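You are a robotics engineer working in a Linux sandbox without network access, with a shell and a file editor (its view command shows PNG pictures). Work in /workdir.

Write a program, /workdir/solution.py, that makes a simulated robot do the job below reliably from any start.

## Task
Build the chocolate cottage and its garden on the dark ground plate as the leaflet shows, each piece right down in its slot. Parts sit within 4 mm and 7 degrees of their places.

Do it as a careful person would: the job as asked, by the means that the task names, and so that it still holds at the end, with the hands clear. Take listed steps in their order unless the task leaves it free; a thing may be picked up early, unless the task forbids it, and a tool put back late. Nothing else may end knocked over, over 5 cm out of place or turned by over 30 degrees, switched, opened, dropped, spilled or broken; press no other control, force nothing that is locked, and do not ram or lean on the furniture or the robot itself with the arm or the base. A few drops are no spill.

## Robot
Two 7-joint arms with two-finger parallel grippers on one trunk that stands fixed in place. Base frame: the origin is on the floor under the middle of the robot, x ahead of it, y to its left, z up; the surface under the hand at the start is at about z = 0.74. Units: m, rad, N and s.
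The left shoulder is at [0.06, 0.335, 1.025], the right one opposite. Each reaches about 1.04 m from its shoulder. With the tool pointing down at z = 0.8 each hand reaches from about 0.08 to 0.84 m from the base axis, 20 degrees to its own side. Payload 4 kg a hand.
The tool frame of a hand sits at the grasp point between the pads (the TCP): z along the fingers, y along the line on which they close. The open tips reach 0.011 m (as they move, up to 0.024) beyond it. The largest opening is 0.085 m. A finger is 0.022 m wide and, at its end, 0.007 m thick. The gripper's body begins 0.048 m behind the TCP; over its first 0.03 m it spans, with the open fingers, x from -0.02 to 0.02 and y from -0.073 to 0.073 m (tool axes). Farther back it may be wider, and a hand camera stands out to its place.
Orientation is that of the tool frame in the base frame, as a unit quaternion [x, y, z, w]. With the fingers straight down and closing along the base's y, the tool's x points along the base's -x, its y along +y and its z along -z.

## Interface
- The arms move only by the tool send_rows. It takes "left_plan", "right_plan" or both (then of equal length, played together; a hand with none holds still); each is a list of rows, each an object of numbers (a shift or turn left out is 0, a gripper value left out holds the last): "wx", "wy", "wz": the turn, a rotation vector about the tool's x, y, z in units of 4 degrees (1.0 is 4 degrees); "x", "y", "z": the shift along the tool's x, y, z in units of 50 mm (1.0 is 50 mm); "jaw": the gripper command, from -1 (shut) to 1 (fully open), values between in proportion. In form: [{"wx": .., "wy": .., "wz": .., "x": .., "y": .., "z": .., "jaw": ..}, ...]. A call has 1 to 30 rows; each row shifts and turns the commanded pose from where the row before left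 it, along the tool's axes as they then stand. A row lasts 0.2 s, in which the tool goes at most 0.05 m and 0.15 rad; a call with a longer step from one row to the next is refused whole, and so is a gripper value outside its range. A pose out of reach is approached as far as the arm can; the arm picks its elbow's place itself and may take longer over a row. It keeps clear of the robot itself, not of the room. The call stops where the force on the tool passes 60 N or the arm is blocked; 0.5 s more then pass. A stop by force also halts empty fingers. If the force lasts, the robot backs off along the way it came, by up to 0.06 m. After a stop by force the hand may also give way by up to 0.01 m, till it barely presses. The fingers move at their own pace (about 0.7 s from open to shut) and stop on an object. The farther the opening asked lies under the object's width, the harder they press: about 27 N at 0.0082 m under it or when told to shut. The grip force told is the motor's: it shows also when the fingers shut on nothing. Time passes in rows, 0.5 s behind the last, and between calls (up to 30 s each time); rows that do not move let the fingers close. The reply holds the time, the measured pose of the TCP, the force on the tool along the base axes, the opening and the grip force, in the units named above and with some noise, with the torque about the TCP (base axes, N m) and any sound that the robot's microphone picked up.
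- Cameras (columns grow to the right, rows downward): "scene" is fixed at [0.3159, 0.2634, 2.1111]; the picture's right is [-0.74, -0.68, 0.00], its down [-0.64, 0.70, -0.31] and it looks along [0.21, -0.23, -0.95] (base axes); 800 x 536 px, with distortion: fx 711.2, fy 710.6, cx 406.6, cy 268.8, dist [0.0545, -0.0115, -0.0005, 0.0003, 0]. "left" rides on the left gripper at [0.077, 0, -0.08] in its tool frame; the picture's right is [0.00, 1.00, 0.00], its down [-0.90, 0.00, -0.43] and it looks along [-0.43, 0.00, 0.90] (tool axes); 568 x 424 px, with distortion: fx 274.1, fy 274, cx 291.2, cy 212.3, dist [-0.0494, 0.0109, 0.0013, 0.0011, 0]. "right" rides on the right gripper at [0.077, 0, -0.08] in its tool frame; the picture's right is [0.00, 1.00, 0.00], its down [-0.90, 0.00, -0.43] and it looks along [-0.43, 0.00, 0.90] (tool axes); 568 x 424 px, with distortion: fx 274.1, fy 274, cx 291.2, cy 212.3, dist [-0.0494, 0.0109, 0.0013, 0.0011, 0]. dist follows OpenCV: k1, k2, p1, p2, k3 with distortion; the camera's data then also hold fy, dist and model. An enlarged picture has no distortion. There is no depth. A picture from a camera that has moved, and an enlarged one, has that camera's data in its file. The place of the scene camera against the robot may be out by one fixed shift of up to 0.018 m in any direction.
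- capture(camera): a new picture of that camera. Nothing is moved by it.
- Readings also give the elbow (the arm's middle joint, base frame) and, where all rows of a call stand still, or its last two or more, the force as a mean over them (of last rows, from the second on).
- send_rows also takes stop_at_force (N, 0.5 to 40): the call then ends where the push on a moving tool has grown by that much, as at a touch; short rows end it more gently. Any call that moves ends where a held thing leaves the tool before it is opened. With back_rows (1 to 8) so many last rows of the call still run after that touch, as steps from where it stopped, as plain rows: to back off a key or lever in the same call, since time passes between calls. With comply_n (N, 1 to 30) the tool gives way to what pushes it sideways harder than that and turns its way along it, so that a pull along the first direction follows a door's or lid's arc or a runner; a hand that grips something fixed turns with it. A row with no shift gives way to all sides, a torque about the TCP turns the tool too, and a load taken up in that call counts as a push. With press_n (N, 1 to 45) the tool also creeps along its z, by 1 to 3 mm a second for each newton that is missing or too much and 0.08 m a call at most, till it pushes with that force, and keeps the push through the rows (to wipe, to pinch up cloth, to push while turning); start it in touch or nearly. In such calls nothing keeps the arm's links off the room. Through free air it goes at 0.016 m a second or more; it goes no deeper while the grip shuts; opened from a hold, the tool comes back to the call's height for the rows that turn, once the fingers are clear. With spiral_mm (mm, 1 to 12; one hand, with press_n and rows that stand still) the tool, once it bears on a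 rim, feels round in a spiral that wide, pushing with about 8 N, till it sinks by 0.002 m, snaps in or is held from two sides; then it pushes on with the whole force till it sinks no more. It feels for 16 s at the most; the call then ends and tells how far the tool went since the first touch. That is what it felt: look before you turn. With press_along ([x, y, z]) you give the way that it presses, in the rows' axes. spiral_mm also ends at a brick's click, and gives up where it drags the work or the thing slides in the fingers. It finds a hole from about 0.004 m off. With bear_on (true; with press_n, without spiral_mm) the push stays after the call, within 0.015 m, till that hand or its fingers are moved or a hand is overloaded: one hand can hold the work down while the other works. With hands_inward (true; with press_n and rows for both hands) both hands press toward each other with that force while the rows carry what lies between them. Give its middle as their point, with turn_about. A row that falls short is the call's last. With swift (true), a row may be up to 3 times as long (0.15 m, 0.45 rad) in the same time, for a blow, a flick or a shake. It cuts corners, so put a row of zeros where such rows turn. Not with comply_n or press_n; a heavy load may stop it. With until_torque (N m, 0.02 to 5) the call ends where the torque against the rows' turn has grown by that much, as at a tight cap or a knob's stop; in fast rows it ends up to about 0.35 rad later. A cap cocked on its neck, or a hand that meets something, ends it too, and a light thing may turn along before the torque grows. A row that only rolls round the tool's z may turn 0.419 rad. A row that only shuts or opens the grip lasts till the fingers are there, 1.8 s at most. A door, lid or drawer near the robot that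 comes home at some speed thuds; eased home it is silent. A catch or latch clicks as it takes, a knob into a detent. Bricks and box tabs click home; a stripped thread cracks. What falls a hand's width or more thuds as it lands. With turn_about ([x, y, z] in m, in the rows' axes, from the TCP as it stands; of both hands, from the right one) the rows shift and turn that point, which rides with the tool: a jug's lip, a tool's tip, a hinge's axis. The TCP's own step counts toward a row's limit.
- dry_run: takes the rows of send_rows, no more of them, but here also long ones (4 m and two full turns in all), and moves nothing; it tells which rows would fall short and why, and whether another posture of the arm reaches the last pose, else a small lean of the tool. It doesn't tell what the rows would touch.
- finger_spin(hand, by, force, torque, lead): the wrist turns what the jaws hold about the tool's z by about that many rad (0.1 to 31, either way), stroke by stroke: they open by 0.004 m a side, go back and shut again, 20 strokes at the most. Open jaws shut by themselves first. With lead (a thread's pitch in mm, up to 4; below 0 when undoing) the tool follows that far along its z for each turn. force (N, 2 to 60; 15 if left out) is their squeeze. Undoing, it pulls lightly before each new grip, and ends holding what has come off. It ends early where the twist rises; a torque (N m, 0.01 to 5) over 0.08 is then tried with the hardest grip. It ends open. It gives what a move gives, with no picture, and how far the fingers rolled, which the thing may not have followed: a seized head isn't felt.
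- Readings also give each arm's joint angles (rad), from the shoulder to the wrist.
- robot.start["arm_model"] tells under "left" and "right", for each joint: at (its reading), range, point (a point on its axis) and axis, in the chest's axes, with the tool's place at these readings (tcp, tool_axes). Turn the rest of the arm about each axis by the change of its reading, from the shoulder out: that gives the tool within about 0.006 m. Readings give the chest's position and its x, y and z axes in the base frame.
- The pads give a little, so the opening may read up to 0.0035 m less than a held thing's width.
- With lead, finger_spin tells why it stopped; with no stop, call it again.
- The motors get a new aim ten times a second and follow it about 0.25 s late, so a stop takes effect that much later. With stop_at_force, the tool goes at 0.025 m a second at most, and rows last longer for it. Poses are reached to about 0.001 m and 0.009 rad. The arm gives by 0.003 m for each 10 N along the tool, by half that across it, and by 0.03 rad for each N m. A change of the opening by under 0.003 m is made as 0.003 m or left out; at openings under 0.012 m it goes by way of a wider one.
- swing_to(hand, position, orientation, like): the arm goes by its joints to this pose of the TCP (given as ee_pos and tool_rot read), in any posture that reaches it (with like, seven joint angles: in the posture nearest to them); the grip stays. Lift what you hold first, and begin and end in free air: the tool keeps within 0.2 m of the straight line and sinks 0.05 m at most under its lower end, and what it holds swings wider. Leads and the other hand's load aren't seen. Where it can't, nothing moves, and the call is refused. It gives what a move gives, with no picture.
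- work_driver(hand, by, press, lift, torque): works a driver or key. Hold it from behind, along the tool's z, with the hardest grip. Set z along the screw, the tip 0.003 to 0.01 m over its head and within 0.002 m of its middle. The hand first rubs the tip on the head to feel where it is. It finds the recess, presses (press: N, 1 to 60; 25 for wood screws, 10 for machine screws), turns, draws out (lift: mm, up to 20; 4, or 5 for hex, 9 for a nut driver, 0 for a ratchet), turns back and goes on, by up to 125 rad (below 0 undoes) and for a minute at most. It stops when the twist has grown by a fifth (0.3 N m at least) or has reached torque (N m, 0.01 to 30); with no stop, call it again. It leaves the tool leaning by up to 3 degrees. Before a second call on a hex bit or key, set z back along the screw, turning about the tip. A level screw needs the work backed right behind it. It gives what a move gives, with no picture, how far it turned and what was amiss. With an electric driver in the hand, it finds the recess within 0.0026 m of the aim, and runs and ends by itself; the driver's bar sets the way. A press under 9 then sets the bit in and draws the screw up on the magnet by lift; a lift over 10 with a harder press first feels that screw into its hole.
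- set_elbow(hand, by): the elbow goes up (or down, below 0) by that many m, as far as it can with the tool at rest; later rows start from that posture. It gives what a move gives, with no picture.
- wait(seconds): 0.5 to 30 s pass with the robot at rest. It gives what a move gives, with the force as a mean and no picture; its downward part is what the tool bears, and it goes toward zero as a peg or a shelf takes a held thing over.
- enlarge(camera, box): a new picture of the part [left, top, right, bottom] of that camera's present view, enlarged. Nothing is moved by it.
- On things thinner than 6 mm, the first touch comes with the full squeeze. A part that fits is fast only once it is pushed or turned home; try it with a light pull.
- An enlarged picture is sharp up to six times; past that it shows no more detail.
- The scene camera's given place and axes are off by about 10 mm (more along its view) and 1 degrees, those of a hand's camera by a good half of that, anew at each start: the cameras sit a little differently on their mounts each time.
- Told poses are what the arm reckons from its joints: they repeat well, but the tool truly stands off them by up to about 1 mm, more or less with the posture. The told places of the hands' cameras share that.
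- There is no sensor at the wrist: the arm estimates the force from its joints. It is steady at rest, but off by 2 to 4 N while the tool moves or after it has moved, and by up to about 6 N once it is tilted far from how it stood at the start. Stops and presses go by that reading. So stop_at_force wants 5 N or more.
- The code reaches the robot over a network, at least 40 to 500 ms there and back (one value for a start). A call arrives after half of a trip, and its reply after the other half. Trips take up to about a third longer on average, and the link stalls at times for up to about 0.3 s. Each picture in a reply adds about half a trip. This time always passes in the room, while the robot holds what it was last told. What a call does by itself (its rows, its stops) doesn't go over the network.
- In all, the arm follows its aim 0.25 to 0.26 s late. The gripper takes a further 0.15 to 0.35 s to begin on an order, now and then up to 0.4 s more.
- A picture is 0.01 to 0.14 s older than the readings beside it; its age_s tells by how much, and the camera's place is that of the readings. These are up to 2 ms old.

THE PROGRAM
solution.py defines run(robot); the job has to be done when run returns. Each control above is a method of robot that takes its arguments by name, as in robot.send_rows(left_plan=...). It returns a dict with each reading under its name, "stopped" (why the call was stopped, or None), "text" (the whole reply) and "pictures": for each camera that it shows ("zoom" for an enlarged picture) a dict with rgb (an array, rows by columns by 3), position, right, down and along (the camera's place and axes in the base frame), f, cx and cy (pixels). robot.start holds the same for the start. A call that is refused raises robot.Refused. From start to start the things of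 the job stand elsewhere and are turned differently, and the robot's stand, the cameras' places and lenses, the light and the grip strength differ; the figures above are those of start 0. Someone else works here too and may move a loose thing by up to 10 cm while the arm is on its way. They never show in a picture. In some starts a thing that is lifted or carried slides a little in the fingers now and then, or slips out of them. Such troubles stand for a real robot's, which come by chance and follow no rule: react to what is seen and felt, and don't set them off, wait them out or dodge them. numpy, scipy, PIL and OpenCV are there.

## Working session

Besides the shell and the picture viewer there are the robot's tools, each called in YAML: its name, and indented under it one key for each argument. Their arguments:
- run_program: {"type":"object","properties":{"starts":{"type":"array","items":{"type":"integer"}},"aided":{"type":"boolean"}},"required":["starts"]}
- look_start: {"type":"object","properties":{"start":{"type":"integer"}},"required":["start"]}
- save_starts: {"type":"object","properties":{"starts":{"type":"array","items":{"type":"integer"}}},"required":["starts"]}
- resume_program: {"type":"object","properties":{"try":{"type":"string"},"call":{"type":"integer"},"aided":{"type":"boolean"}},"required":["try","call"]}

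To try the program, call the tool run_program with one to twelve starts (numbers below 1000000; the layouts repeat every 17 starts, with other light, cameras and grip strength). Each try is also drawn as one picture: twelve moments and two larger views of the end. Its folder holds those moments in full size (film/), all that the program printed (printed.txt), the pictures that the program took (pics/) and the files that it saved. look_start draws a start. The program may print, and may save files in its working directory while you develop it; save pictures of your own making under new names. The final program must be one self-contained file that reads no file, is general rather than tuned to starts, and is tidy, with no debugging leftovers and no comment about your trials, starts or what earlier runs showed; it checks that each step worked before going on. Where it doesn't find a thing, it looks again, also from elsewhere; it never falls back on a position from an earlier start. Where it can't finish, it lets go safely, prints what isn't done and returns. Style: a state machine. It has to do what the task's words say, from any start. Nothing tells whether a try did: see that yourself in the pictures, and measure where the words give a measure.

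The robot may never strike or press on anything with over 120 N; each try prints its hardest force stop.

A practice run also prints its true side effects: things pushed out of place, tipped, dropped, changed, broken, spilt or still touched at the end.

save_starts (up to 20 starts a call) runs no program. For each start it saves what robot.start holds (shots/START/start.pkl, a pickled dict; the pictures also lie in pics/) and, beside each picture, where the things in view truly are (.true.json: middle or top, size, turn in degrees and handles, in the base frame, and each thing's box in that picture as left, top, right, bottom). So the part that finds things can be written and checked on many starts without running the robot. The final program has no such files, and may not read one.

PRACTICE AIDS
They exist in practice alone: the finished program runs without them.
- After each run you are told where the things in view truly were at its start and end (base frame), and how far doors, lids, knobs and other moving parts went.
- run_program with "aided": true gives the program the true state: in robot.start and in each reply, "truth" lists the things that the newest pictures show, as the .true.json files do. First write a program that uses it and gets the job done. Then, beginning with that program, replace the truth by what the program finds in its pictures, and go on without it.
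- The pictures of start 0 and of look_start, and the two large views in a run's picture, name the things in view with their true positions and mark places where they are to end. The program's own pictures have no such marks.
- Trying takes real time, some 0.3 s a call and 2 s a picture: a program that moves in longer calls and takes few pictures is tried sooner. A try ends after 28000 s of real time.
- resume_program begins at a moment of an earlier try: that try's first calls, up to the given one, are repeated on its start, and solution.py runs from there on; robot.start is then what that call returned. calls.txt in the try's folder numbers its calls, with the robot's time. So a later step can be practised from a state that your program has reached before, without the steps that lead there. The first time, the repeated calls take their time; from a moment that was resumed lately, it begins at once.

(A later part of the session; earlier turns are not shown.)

View /workdir/v/m.png

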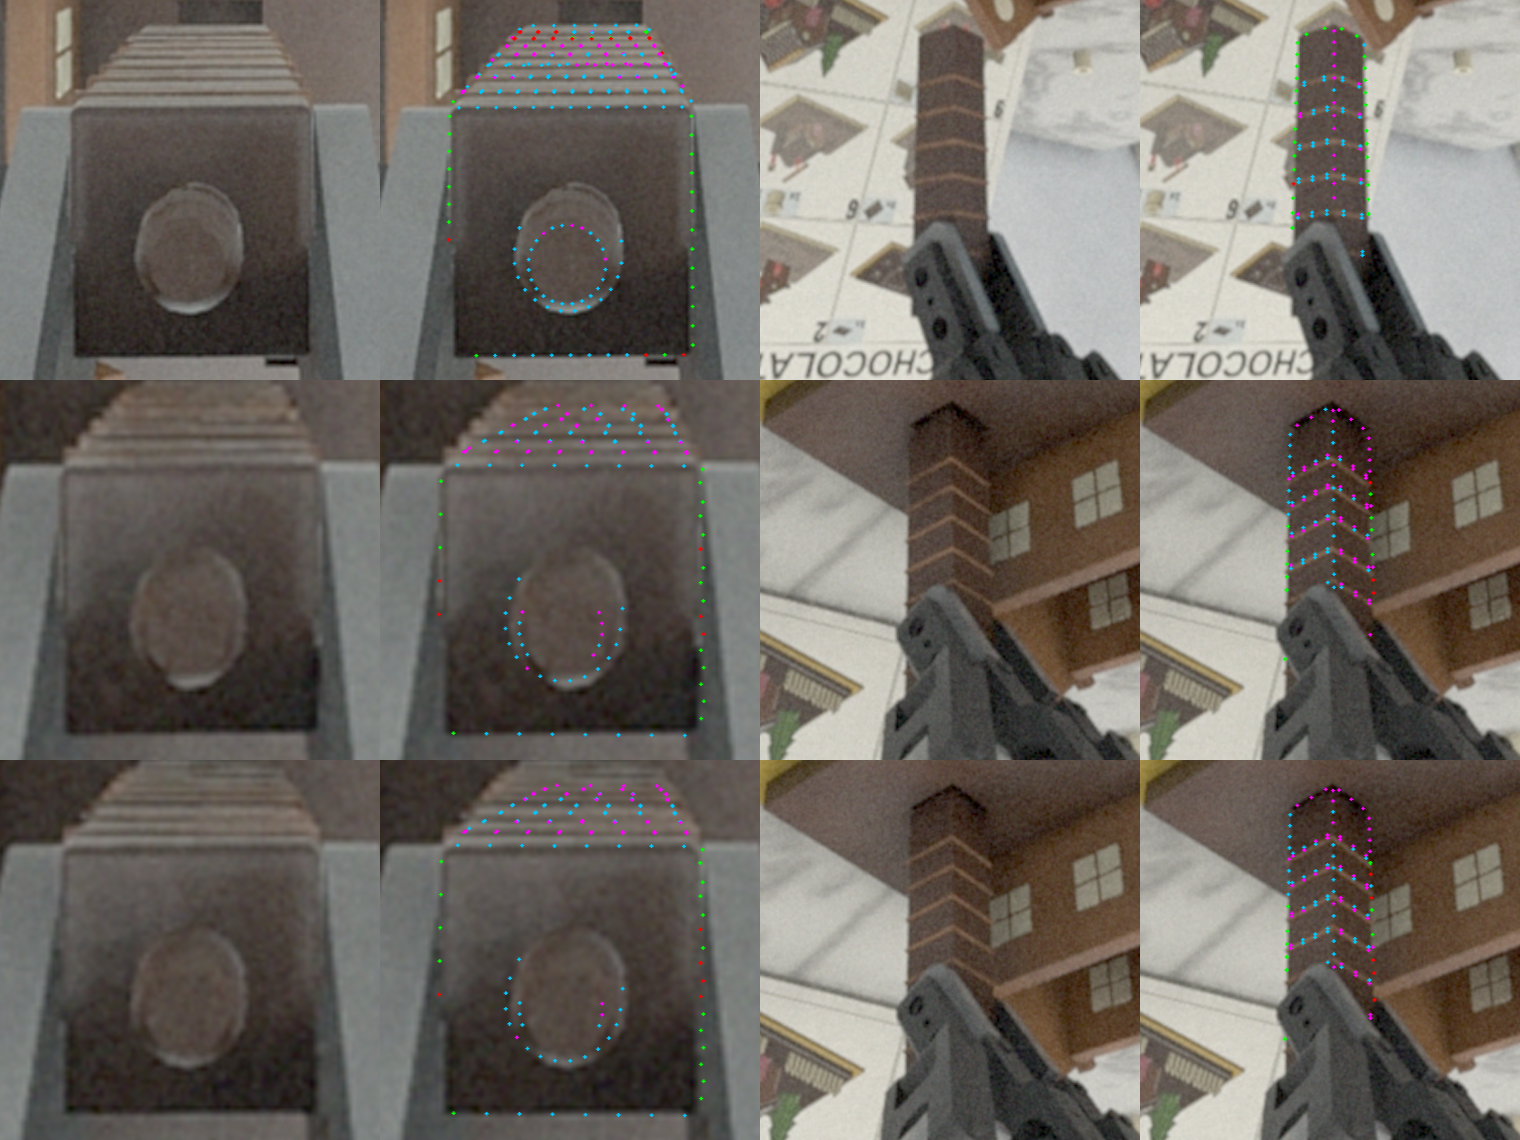

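```bash
cd /workdir && wc -l src/*.py && cat src/a_geometry.py src/b_parts.py
```

```text
   287 src/a_geometry.py
   223 src/b_parts.py
    94 src/c_arm.py
   212 src/d_vision.py
    95 src/d_vision2.py
   186 src/e_rig.py
   226 src/f_plan.py
    63 src/g_route.py
   318 src/h_cell.py
   331 src/i_job.py
  2035 total
from dataclasses import dataclass
from enum import Enum, auto
from functools import cached_property, lru_cache
from itertools import product

import cv2
import numpy as np
from scipy.ndimage import gaussian_filter1d
from scipy.spatial import ConvexHull
from scipy.spatial.distance import cdist
from scipy.spatial.transform import Rotation

MM = 0.001
DEG = np.pi / 180
X, Y, Z = np.eye(3)
HANDS = ("left", "right")
OTHER = {"left": "right", "right": "left"}
SIDE = {"left": 1.0, "right": -1.0}


# ---------------------------------------------------------------- poses

def pose(rot=np.eye(3), at=(0, 0, 0)):
    T = np.eye(4)
    T[:3, :3], T[:3, 3] = rot, at
    return T


def spin(vector):
    return cv2.Rodrigues(np.asarray(vector, float))[0]


def turn(axis, degrees):
    return pose(spin(axis * degrees * DEG))


def shift(at):
    return pose(at=at)


def twist(v):
    """The pose of a shift v[:3] and a rotation vector v[3:]."""
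    return pose(spin(v[3:]), v[:3])


def untwist(T):
    return np.r_[T[:3, 3], Rotation.from_matrix(T[:3, :3]).as_rotvec()]


def inv(T):
    return np.linalg.inv(T)


def apply(T, points):
    """Many points by one pose, or one point by many poses."""
    return (points @ T[:3, :3].T if T.ndim == 2 else T[:, :3, :3] @ points) + T[..., :3, 3]


def unit(v):
    return v / np.maximum(np.linalg.norm(v, axis=-1, keepdims=True), 1e-12)


def aimed(z, near_x):
    """Axes with z along the first direction and x as near as can be to the second."""
    z = unit(z)
    y = unit(np.cross(z, near_x))
    return np.c_[np.cross(y, z), y, z]


def gap(A, B):
    """Distance and angle between two poses."""
    v = untwist(inv(A) @ B)
    return np.linalg.norm(v[:3]), np.linalg.norm(v[3:])


def blend(A, B, share):
    v = untwist(inv(A) @ B)
    return A @ twist(v * share)


def line(A, B, pace=0.04, turning=0.1):
    """Poses on the straight way from A to B, without A."""
    distance, angle = gap(A, B)
    count = int(max(distance / pace, angle / turning)) + 1
    return [blend(A, B, (k + 1) / count) for k in range(count)]


def raised(T, height):
    return shift(Z * height) @ T


# ---------------------------------------------------------------- solids

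COLOURS = {
    "table": (175, 175, 172), "milk": (112, 66, 42), "dark": (62, 45, 44), "slot": (22, 14, 13),
    "gold": (150, 120, 38), "blue": (112, 165, 192), "cream": (185, 180, 152), "pink": (175, 85, 108),
    "green": (58, 98, 46), "red": (165, 40, 36), "wafer": (180, 135, 72), "black": (22, 23, 23),
    "pad": (58, 60, 60), "robot": (170, 172, 175)}
COLOUR_ID = {name: i for i, name in enumerate(COLOURS)}
PALETTE = np.array(list(COLOURS.values()), float)


class Solid:
    """A convex solid of one colour. Only an exact one lends its edges to fits; paint takes no room."""

    def __init__(self, points_mm, colour, exact=True, paint=False):
        self.points = np.array(points_mm, float) * MM
        self.colour, self.exact, self.paint = COLOUR_ID[colour], exact, paint
        self.low, self.high = self.points.min(0), self.points.max(0)
        hull = ConvexHull(self.points)
        same = np.abs(hull.equations[:, None] - hull.equations[None]).max(2) < 1e-6
        first, face = np.unique(same.argmax(1), return_inverse=True)
        self.planes = hull.equations[first]
        self.triangles = self.points[hull.simplices]
        edges = []
        for i, (corners, beside) in enumerate(zip(hull.simplices, hull.neighbors)):
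            for k, j in enumerate(beside):
                if j > i and face[i] != face[j]:
                    a, b = self.points[np.delete(corners, k)]
                    edges.append([a, b, self.planes[face[i], :3], self.planes[face[j], :3]])
        self.edges = np.array(edges)

    def skin(self, step):
        """Points spread over the surface."""
        out = []
        for a, b, c in self.triangles:
            n = int(np.ceil(max(np.linalg.norm([b - a, c - a, c - b], axis=1)) / step))
            i, j = np.nonzero(np.add.outer(np.arange(n + 1), np.arange(n + 1)) <= n)
            out.append(a + np.outer(i / n, b - a) + np.outer(j / n, c - a))
        out = np.vstack(out)
        keep = np.unique(np.round(out / (0.8 * step)), axis=0, return_index=True)[1]
        return np.vstack([self.points, out[keep]])


def box(x, y, z, colour, **kind):
    return Solid(list(product(x, y, z)), colour, **kind)


def plank(outline, half, colour, **kind):
    """An outline in x and z, reaching from -half to half in y."""
    return Solid([(x, y, z) for x, z in outline for y in (-half, half)], colour, **kind)


def lathe(profile, colour, sides=24, **kind):
    """A profile of (radius, z), turned about z."""
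    angles = np.arange(sides) * 2 * np.pi / sides
    return Solid([(r * np.cos(a), r * np.sin(a), z) for r, z in profile for a in angles], colour, **kind)


def both(outline):
    return [outline, [(-x, z) for x, z in outline]]


def whole(half_outline):
    return half_outline + [(-x, z) for x, z in half_outline]


class Shape:
    """A union of convex solids."""

    def __init__(self, solids):
        self.solids = solids
        self.bulk = [s for s in solids if not s.paint]
        self.corners = np.vstack([s.points for s in solids])
        self.low, self.high = self.corners.min(0), self.corners.max(0)
        self.middle = (self.low + self.high) / 2
        self.frame = np.array(list(product(*zip(self.low, self.high))))
        self.radius = np.linalg.norm(self.corners - self.middle, axis=1).max()
        self.edges = np.vstack([s.edges for s in solids if s.exact] or [np.zeros((0, 4, 3))])

    @cached_property
    def skin(self):
        return np.vstack([s.skin(np.clip(np.linalg.norm(s.high - s.low) / 9, 4 * MM, 14 * MM)) for s in self.bulk])

    def distance(self, points, limit):
        """For each point, a lower bound of its distance from the shape (below 0 inside), up to the limit."""
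        out = np.full(len(points), limit)
        for s in self.bulk:
            near = np.nonzero(((points > s.low - limit) & (points < s.high + limit)).all(1))[0]
            out[near] = np.minimum(out[near], (points[near] @ s.planes[:, :3].T + s.planes[:, 3]).max(1))
        return out

    def cast(self, origin, rays):
        """Depth, colour and normal at which each ray first meets the shape."""
        depth = np.full(len(rays), np.inf)
        colour, normal = np.zeros(len(rays), int), np.zeros((len(rays), 3))
        to_middle = self.middle - origin
        near = np.nonzero(to_middle @ to_middle - (rays @ to_middle) ** 2 < self.radius ** 2)[0]
        for s in self.solids if len(near) else ():
            rate = rays[near] @ s.planes[:, :3].T
            rate[np.abs(rate) < 1e-12] = 1e-12
            t = -(s.planes[:, :3] @ origin + s.planes[:, 3]) / rate
            entries = np.where(rate < 0, t, -np.inf)
            enter, leave = entries.max(1), np.where(rate > 0, t, np.inf).min(1)
            hit = (enter < leave) & (enter > 0) & (enter < depth[near])
            depth[near[hit]], colour[near[hit]] = enter[hit], s.colour
            normal[near[hit]] = s.planes[entries[hit].argmax(1), :3]
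        return depth, colour, normal


class Frame:
    """A pose that may ride on a parent. Once freed, a fit may shift it along and turn it about its pivot's axes."""

    def __init__(self, local, parent=None):
        self.base, self.parent = local, parent
        self.change, self.pivot, self.spread = np.zeros(6), np.eye(4), None

    @property
    def local(self):
        return self.base @ self.pivot @ twist(self.change) @ inv(self.pivot) if self.change.any() else self.base

    @property
    def pose(self):
        return self.local if self.parent is None else self.parent.pose @ self.local

    @property
    def chain(self):
        return [self] if self.parent is None else self.parent.chain + [self]

    def put(self, T, parent=None):
        self.base, self.parent, self.change = (T if parent is None else inv(parent.pose) @ T), parent, np.zeros(6)

    def free(self, spread, pivot=np.eye(4)):
        self.base, self.change, self.pivot = twist(untwist(self.local)), np.zeros(6), pivot
        return self.allow(spread)

    def allow(self, spread):
        """How far it may be from where it was freed, in mm and degrees."""
        self.spread = np.maximum(spread, 0.001) * np.repeat([MM, DEG], 3)
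        return self


class Thing(Frame):
    """A shape at a pose."""

    def __init__(self, shape, local, parent=None, kind=None):
        super().__init__(local, parent)
        self.shape, self.kind = shape, kind

    @property
    def middle(self):
        return apply(self.pose, self.shape.middle)

    @property
    def corners(self):
        return apply(self.pose, self.shape.corners)

    def loosen(self, spread):
        """Frees it along and about the base's axes through its middle."""
        return self.free(spread, inv(self.pose) @ shift(self.middle))


def cast(things, origin, rays):
    """Depth, colour and normal at which each ray first meets one of the things."""
    depth, colour, normal = np.full(len(rays), np.inf), np.zeros(len(rays), int), np.zeros((len(rays), 3))
    for thing in things:
        T = thing.pose
        rot = T[:3, :3]
        d, c, n = thing.shape.cast((origin - T[:3, 3]) @ rot, rays @ rot)
        nearer = d < depth
        depth[nearer], colour[nearer], normal[nearer] = d[nearer], c[nearer], n[nearer] @ rot.T
    return depth, colour, normal


def distances(cloud, things, limit):
    """For each point its distance from the things, up to the limit."""
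    room, (x, y, z) = np.full(len(cloud), limit), np.ascontiguousarray(cloud.T)
    for thing in things:
        T = thing.pose
        frame = apply(T, thing.shape.frame)
        low, high = frame.min(0) - limit, frame.max(0) + limit
        near = np.nonzero((z < high[2]) & (z > low[2]) & (y < high[1]) & (y > low[1]) & (x < high[0]) & (x > low[0]))[0]
        if len(near):
            room[near] = np.minimum(room[near], thing.shape.distance(apply(inv(T), cloud[near]), limit))
    return room


def swept(points, poses):
    """The points at each of the poses."""
    poses = np.reshape(poses, (-1, 4, 4))
    return points @ poses[:, :3, :3].transpose(0, 2, 1) + poses[:, None, :3, 3]


def clearance(points, poses, things, limit):
    """For each pose of the points, their least distance from the things, up to the limit."""
    cloud = swept(points, poses)
    return distances(cloud.reshape(-1, 3), things, limit).reshape(cloud.shape[:2]).min(1)


# ---------------------------------------------------------------- the kit (mm; z up from each part's foot)

def standing(x, y, z, degrees=0):
    return shift(np.array([x, y, z]) * MM) @ turn(Z, degrees)


def paint(outline, half, colour="cream"):
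    return plank(outline, half + 0.2, colour, paint=True)


def rectangle(x0, x1, z0, z1):
    return [(x0, z0), (x1, z0), (x1, z1), (x0, z1)]


def arc(radius, z, angles):
    return [(radius * np.cos(a * DEG), z + radius * np.sin(a * DEG)) for a in angles]


def foot(half_width, half, top, colour, left=None):
    """The bevelled lower end of a part, which goes into a slot."""
    left = -half_width if left is None else left
    return Solid(list(product((left, half_width), (-half, half), (BEVEL[1], top)))
                 + list(product((left + BEVEL[0], half_width - BEVEL[0]), (BEVEL[0] - half, half - BEVEL[0]), (0,))),
                 colour)


def planks(outlines, half, colour):
    return [plank(outline, half, colour) for outline in outlines]


def gable_shape():
    eaves = both([(38, 54.3), (44.7, 48.7), (53.7, 59.4), (49.6, 62.9), (45.6, 58.1)])
    return Shape([foot(38, 4, 20, "milk"), plank(whole([(38, 20), (38, 64.4), (0, 96.3)]), 4, "milk")]
                 + planks([[(x, z) for x, z in e[:2] + e[4:]] + [(e[0][0], 64.4)] for e in eaves], 4, "milk")
                 + planks([e[1:] for e in eaves], 4, "milk") + [paint(arc(8, 71.3, range(0, 360, 15)), 4)])


def wall_shape():
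    panes = [p for x in (9.8, 19.3) for z in (27, 37.7) for p in both(rectangle(x, x + 8.2, z, z + 9.3))]
    return Shape([foot(30, 4, 20, "milk"), plank(rectangle(-41, 41, 9.6, 63), 4, "milk")] + [paint(p, 4) for p in panes])


def door_shape():
    return Shape([foot(13, 3, 20, "pink"), plank([(-13, 20), (13, 20)] + arc(13, 39, range(0, 181, 15)), 3, "pink"),
                  paint(whole([(0, 33), (5, 39), (0, 45)]), 3)])


def chimney_shape():
    courses = [box((-10.2, 10.2), (-10.2, 10.2), (z + 0.2, z + 1.4), "milk", paint=True) for z in range(20, 95, 12)]
    body = box((-9.75, 9.75), (-9.75, 9.75), (0, 100), "dark")
    return Shape([body, lathe([(4, 99), (4, 108.5), (2.8, 111)], "dark")] + courses)


def tree_shape(slit, top):
    """A tree half with a slit from below or from above."""
    tiers = [[(27.2, 18), (14.5, 44)], [(22, 44), (9.7, 68)]]
    if slit == "below":
        solids = [foot(14, 3, 18, "green", left=3.4), foot(-3.4, 3, 18, "green", left=-14)]
        outlines = both(tiers[0] + [(3.4, 44), (3.4, 18)]) + [whole(tiers[1]), whole([(15.7, 68), (0, top)])]
    else:
        solids = [foot(14, 3, 18, "green")]
        outlines = ([whole(tiers[0])] + both(tiers[1] + [(3.4, 68), (3.4, 44)])
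                    + both([(15.7, 68), (6.6, top), (4.9, top), (3.4, 68)]))
    return Shape(solids + planks(outlines, 3, "green"))


def fence_shape():
    pickets = [[(x - 4.6, 20), (x + 4.6, 20), (x + 4.6, 30.5), (x, 37), (x - 4.6, 30.5)] for x in 9.2 * np.arange(-2, 3)]
    joints = [paint(rectangle(x - 0.5, x + 0.5, 10, 30), 3, "milk") for x in 9.2 * np.arange(-1.5, 2)]
    return Shape([foot(23, 3, 20, "cream")] + planks(pickets, 3, "cream") + joints)


def roof_shape():
    """It lies on its ribs; x points to the iced edge."""
    ribs = [Solid([(x + dx, side * y, z) for dx in (-2.7, 2.7) for side in (1, -1) for y, z in ((40.5, 10), (37, 0))],
                  "dark", exact=False) for x in (-13, 8)]
    return Shape([box((-28.7, 26), (-57.5, 57.5), (10, 17), "dark"), box((26, 29), (-58, 58), (10, 17.5), "cream")] + ribs)


def plate_shape():
    slots = [box((x - w / 2 - 0.25, x + w / 2 + 0.25), (y - d / 2 - 0.25, y + d / 2 + 0.25),
                 (PLATE_TOP - 1, PLATE_TOP + 0.02), "slot", paint=True) for x, y, w, d in PLATE_SLOTS]
    return Shape([box((-132, 132), (-102, 102), (0, 5), "gold", exact=False),
                  box((-120, 120), (-90, 90), (5, PLATE_TOP - 3), "dark", exact=False),
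                  box((-120, 120), (-90, 90), (PLATE_TOP - 3, PLATE_TOP), "dark")] + slots)


@dataclass(eq=False)
class Kind:
    """A kind of thing. A pinch is (axis, width, span along x or y, span along z) of two faces that jaws can take."""
    name: str
    shape: Shape
    pinches: tuple = ()
    turns: int = 2                  # it looks the same after 1 / turns of a turn about z
    squeeze: float = 9 * MM         # how far under its width the jaws are sent
    rests: tuple = (0, 90)          # turns about x in which it can stand or lie, the usual one first
    alike_upside_down: bool = False

    @cached_property
    def symmetries(self):
        flips = [np.eye(4)] + [turn(X, 180)] * self.alike_upside_down
        return np.array([turn(Z, k * 360 / self.turns) @ flip for k in range(self.turns) for flip in flips])

    def nearest(self, T, like):
        """Of the poses that look the same as T, the one turned least from the other pose."""
        alike = T @ self.symmetries
        return alike[np.einsum("kij,ij->k", alike[:, :3, :3], like[:3, :3]).argmax()]


BEVEL = (0.7, 3.0)
PLATE_TOP, SLOT_FLOOR, RACK_FLOOR = 17, 8, 4
PLATE_SLOTS = [(5, 68, 76, 8), (5, -24, 76, 8), (-29, 22, 8, 60), (39, 22, 8, 60), (5, -34.5, 26, 6), (77, 40, 20, 20),
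               (94, -28, 14, 14), (-86, 25, 28, 6), (-86, 25, 6, 28), (-90, -74, 46, 6), (-40, -74, 46, 6), (50, -74, 46, 6)]
ROUND = 24

PLATE = Kind("ground plate", plate_shape(), turns=1, rests=(0,))
HOUSE_RACK = Kind("house rack", Shape([box((-120, 120), (-100, 100), (0, 12), "blue")]), turns=1, rests=(0,))
GARDEN_RACK = Kind("garden rack", Shape([box((-90, 90), (-75, 75), (0, 12), "blue")]), turns=1, rests=(0,))
GABLE = Kind("gable", gable_shape(), ((Y, 8, (-38, 38), (0, 96)), (X, 76, (-4, 4), (3, 48))))
WALL = Kind("side wall", wall_shape(), ((Y, 8, (-41, 41), (0, 63)), (Z, 63, (-29, 29), (-3, 3))))
DOOR = Kind("door", door_shape(), ((Y, 6, (-13, 13), (0, 52)), (X, 26, (-3, 3), (3, 39))))
CHIMNEY = Kind("chimney", chimney_shape(), ((Y, 19.5, (-9, 9), (3, 99)),), turns=4)
ROOF = Kind("roof", roof_shape(), ((X, 57.4, (-57, 57), (10, 17)),), turns=1, rests=(0, 180))
FENCE = Kind("fence", fence_shape(), ((Y, 6, (-23, 23), (0, 37)), (X, 46, (-3, 3), (3, 30))))
LOWER_TREE = Kind("lower tree half", tree_shape("above", 87), ((Y, 6, (-27, 27), (0, 87)), (X, 28, (-3, 3), (3, 17))))
UPPER_TREE = Kind("upper tree half", tree_shape("below", 101), ((Y, 6, (-27, 27), (0, 101)), (X, 28, (-3, 3), (3, 17))))
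STALK = Kind("toadstool stalk", Shape([lathe([(6, 0), (6.7, 3), (6.7, 30), (5.4, 33)], "cream")]),
             ((Y, 13.5, (0, 0), (3, 30)),), ROUND, 5 * MM)
POT = Kind("chimney top", Shape([lathe([(9, 0), (8, 15)], "cream"), lathe([(9, 15), (9, 18.2)], "cream"),
                                 lathe([(4.5, 18), (4.5, 18.22)], "slot", paint=True)]),
           ((Y, 17.4, (0, 0), (0, 18)),), ROUND, 3.6 * MM, (0, 90, 180))
HAT = Kind("toadstool hat", Shape([lathe([(18, 0), (18.4, 7), (16, 13), (10, 17.5), (3, 19.2)], "red")]),
           ((Y, 36.5, (0, 0), (0, 7.5)),), ROUND, 4.6 * MM, (0, 180))
WAFER = Kind("wafer roll", Shape([lathe([(5.5, -55), (5.5, 55)], "wafer")]),
             ((X, 11, (0, 0), (-55, 55)),), 2, 2.2 * MM, (90,), alike_upside_down=True)

RACKS = {HOUSE_RACK: [(GABLE, -55, 25), (GABLE, -55, 75), (WALL, -55, -75), (WALL, -55, -25),
                      (CHIMNEY, 65, 60), (STALK, 65, -10), (DOOR, 65, -75)],
         GARDEN_RACK: [(LOWER_TREE, -40, 50), (UPPER_TREE, 50, 50), (FENCE, -40, -50), (FENCE, -40, 0), (FENCE, 50, 0)]}
LOOSE = [ROOF, ROOF, WAFER, HAT, POT]


@dataclass(eq=False)
class Step:
    """A piece's seat on the plate. Heights are in mm over that seat."""
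    name: str
    kind: Kind
    seat: np.ndarray
    narrows: tuple = (PLATE_TOP - SLOT_FLOOR,)      # heights at which it enters a gap
    let_go: float = 0                               # height at which it is let go
    leeway: float = 1                               # how much wider than a slot that gap is


def leaflet_steps():
    def slot(index, degrees=0):
        return standing(*PLATE_SLOTS[index][:2], SLOT_FLOOR, degrees)

    house = standing(5, 22, SLOT_FLOOR)
    eave = standing(45.3, 0, 58.35) @ turn(Y, 40) @ standing(-28.7, 0, -10)
    return [Step("back gable", GABLE, slot(0)), Step("front gable", GABLE, slot(1)),
            Step("right wall", WALL, slot(3, 90), (62, 9)), Step("left wall", WALL, slot(2, 90), (62, 9)),
            Step("chimney", CHIMNEY, slot(5)), Step("door", DOOR, slot(4)),
            Step("right roof", ROOF, house @ eave, (14,), 0.6, 2),
            Step("left roof", ROOF, house @ turn(Z, 180) @ eave, (14,), 0.6, 2),
            Step("chimney top", POT, slot(5) @ standing(0, 0, 100), (11,), 0, 2),
            Step("wafer roll", WAFER, house @ standing(0, 0, 101.8) @ turn(X, 90), (10,), 4, 2),
            Step("toadstool stalk", STALK, slot(6)), Step("lower tree half", LOWER_TREE, slot(7)),
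            Step("toadstool hat", HAT, slot(6) @ standing(0, 0, 28.4), (5,), 0, 2),
            Step("upper tree half", UPPER_TREE, slot(8, 90), (87, 44, 9)),
            Step("middle fence", FENCE, slot(10)), Step("left fence", FENCE, slot(9)), Step("right fence", FENCE, slot(11))]


# ---------------------------------------------------------------- the hand (mm, in the tool frame)

FULL_OPENING = 85.3 * MM
WRIST_BACK = 0.3094


def tip_reach(opening):
    """How far the fingertips stand beyond the TCP at this opening."""
    return np.sqrt(0.0575 ** 2 - (opening / 2 - 0.0057) ** 2) - 0.033


def rod(a, b, radius, half, side):
    """A link of a finger between two (y, z) joints."""
    ring = [(radius * np.cos(t), radius * np.sin(t)) for t in np.arange(8) * np.pi / 4]
    return Solid([(x, side * (y + dy), z + dz) for x in (-half, half) for y, z in (a, b) for dy, dz in ring],
                 "black", exact=False)


@lru_cache(maxsize=None)
def hand_shape(opening_mm, margin=4):
    """The hand at this opening; all but the fingers is grown by the margin."""
    w, tip, m = opening_mm / 2, tip_reach(opening_mm * MM) / MM, margin
    driver = (1 - opening_mm * MM / FULL_OPENING) * 0.8
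    knuckle = (30.6 + 34 * np.cos(driver), -86 + 34 * np.sin(driver))
    pad = whole([(11, tip - 37.5), (11, tip - 2.5), (8.5, tip)])
    fingers, links = [], []
    for side in (1, -1):
        fingers += [Solid([(x, side * y, z) for x, z in pad for y in (w, w + 7)], "black", exact=False),
                    box((-8, 8), (side * (w + 7), side * (w + 13.5)), (tip - 44, tip - 5.5), "black", exact=False)]
        links += [rod((w + 7.5, tip - 45), (w + 26, tip - 51), 7.5, 14, side),
                  rod((w + 26, tip - 51), knuckle, 8 + m / 2, 14 + m / 2, side),
                  rod((w + 7.5, tip - 45), (13.2, -77.5), 7, 19.5, side)]
    palm = [(x, s * y, z) for x in (-20, 20) for s in (1, -1) for y, z in ((20, -48 + m / 2), (43, -80), (43, -100))]
    camera = [(x, y, z) for y in (-15 - 2 * m, 15 + 2 * m)
              for x, z in ((62 - m, -93 + m), (87, -82 + 2 * m), (101 + 2 * m, -105), (79, -118 - m), (35, -127), (35, -112))]
    return Shape(fingers + [Solid(camera, "black", exact=False), Solid(palm, "black", exact=False)] + links + [
        box((-55 - m, -30), (-17 - m, 17 + m), (-122, -83 + m), "black", exact=False),
        lathe([(39 + m, -99 + m), (39 + m, -150)], "black", 12, exact=False),
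        lathe([(39 + m, -150), (48 + m, -260)], "robot", 12, exact=False),
        box((30, 78 + m), (-47 - m, 47 + m), (-175, -141 + m), "robot", exact=False)])


def hand_at(opening):
    return hand_shape(round(min(opening, FULL_OPENING) / MM))


@lru_cache(maxsize=None)
def limb_shape(length_mm):
    return Shape([lathe([(30, -50), (55, -20), (55, length_mm + 20), (30, length_mm + 50)], "robot", 8, exact=False)])
```

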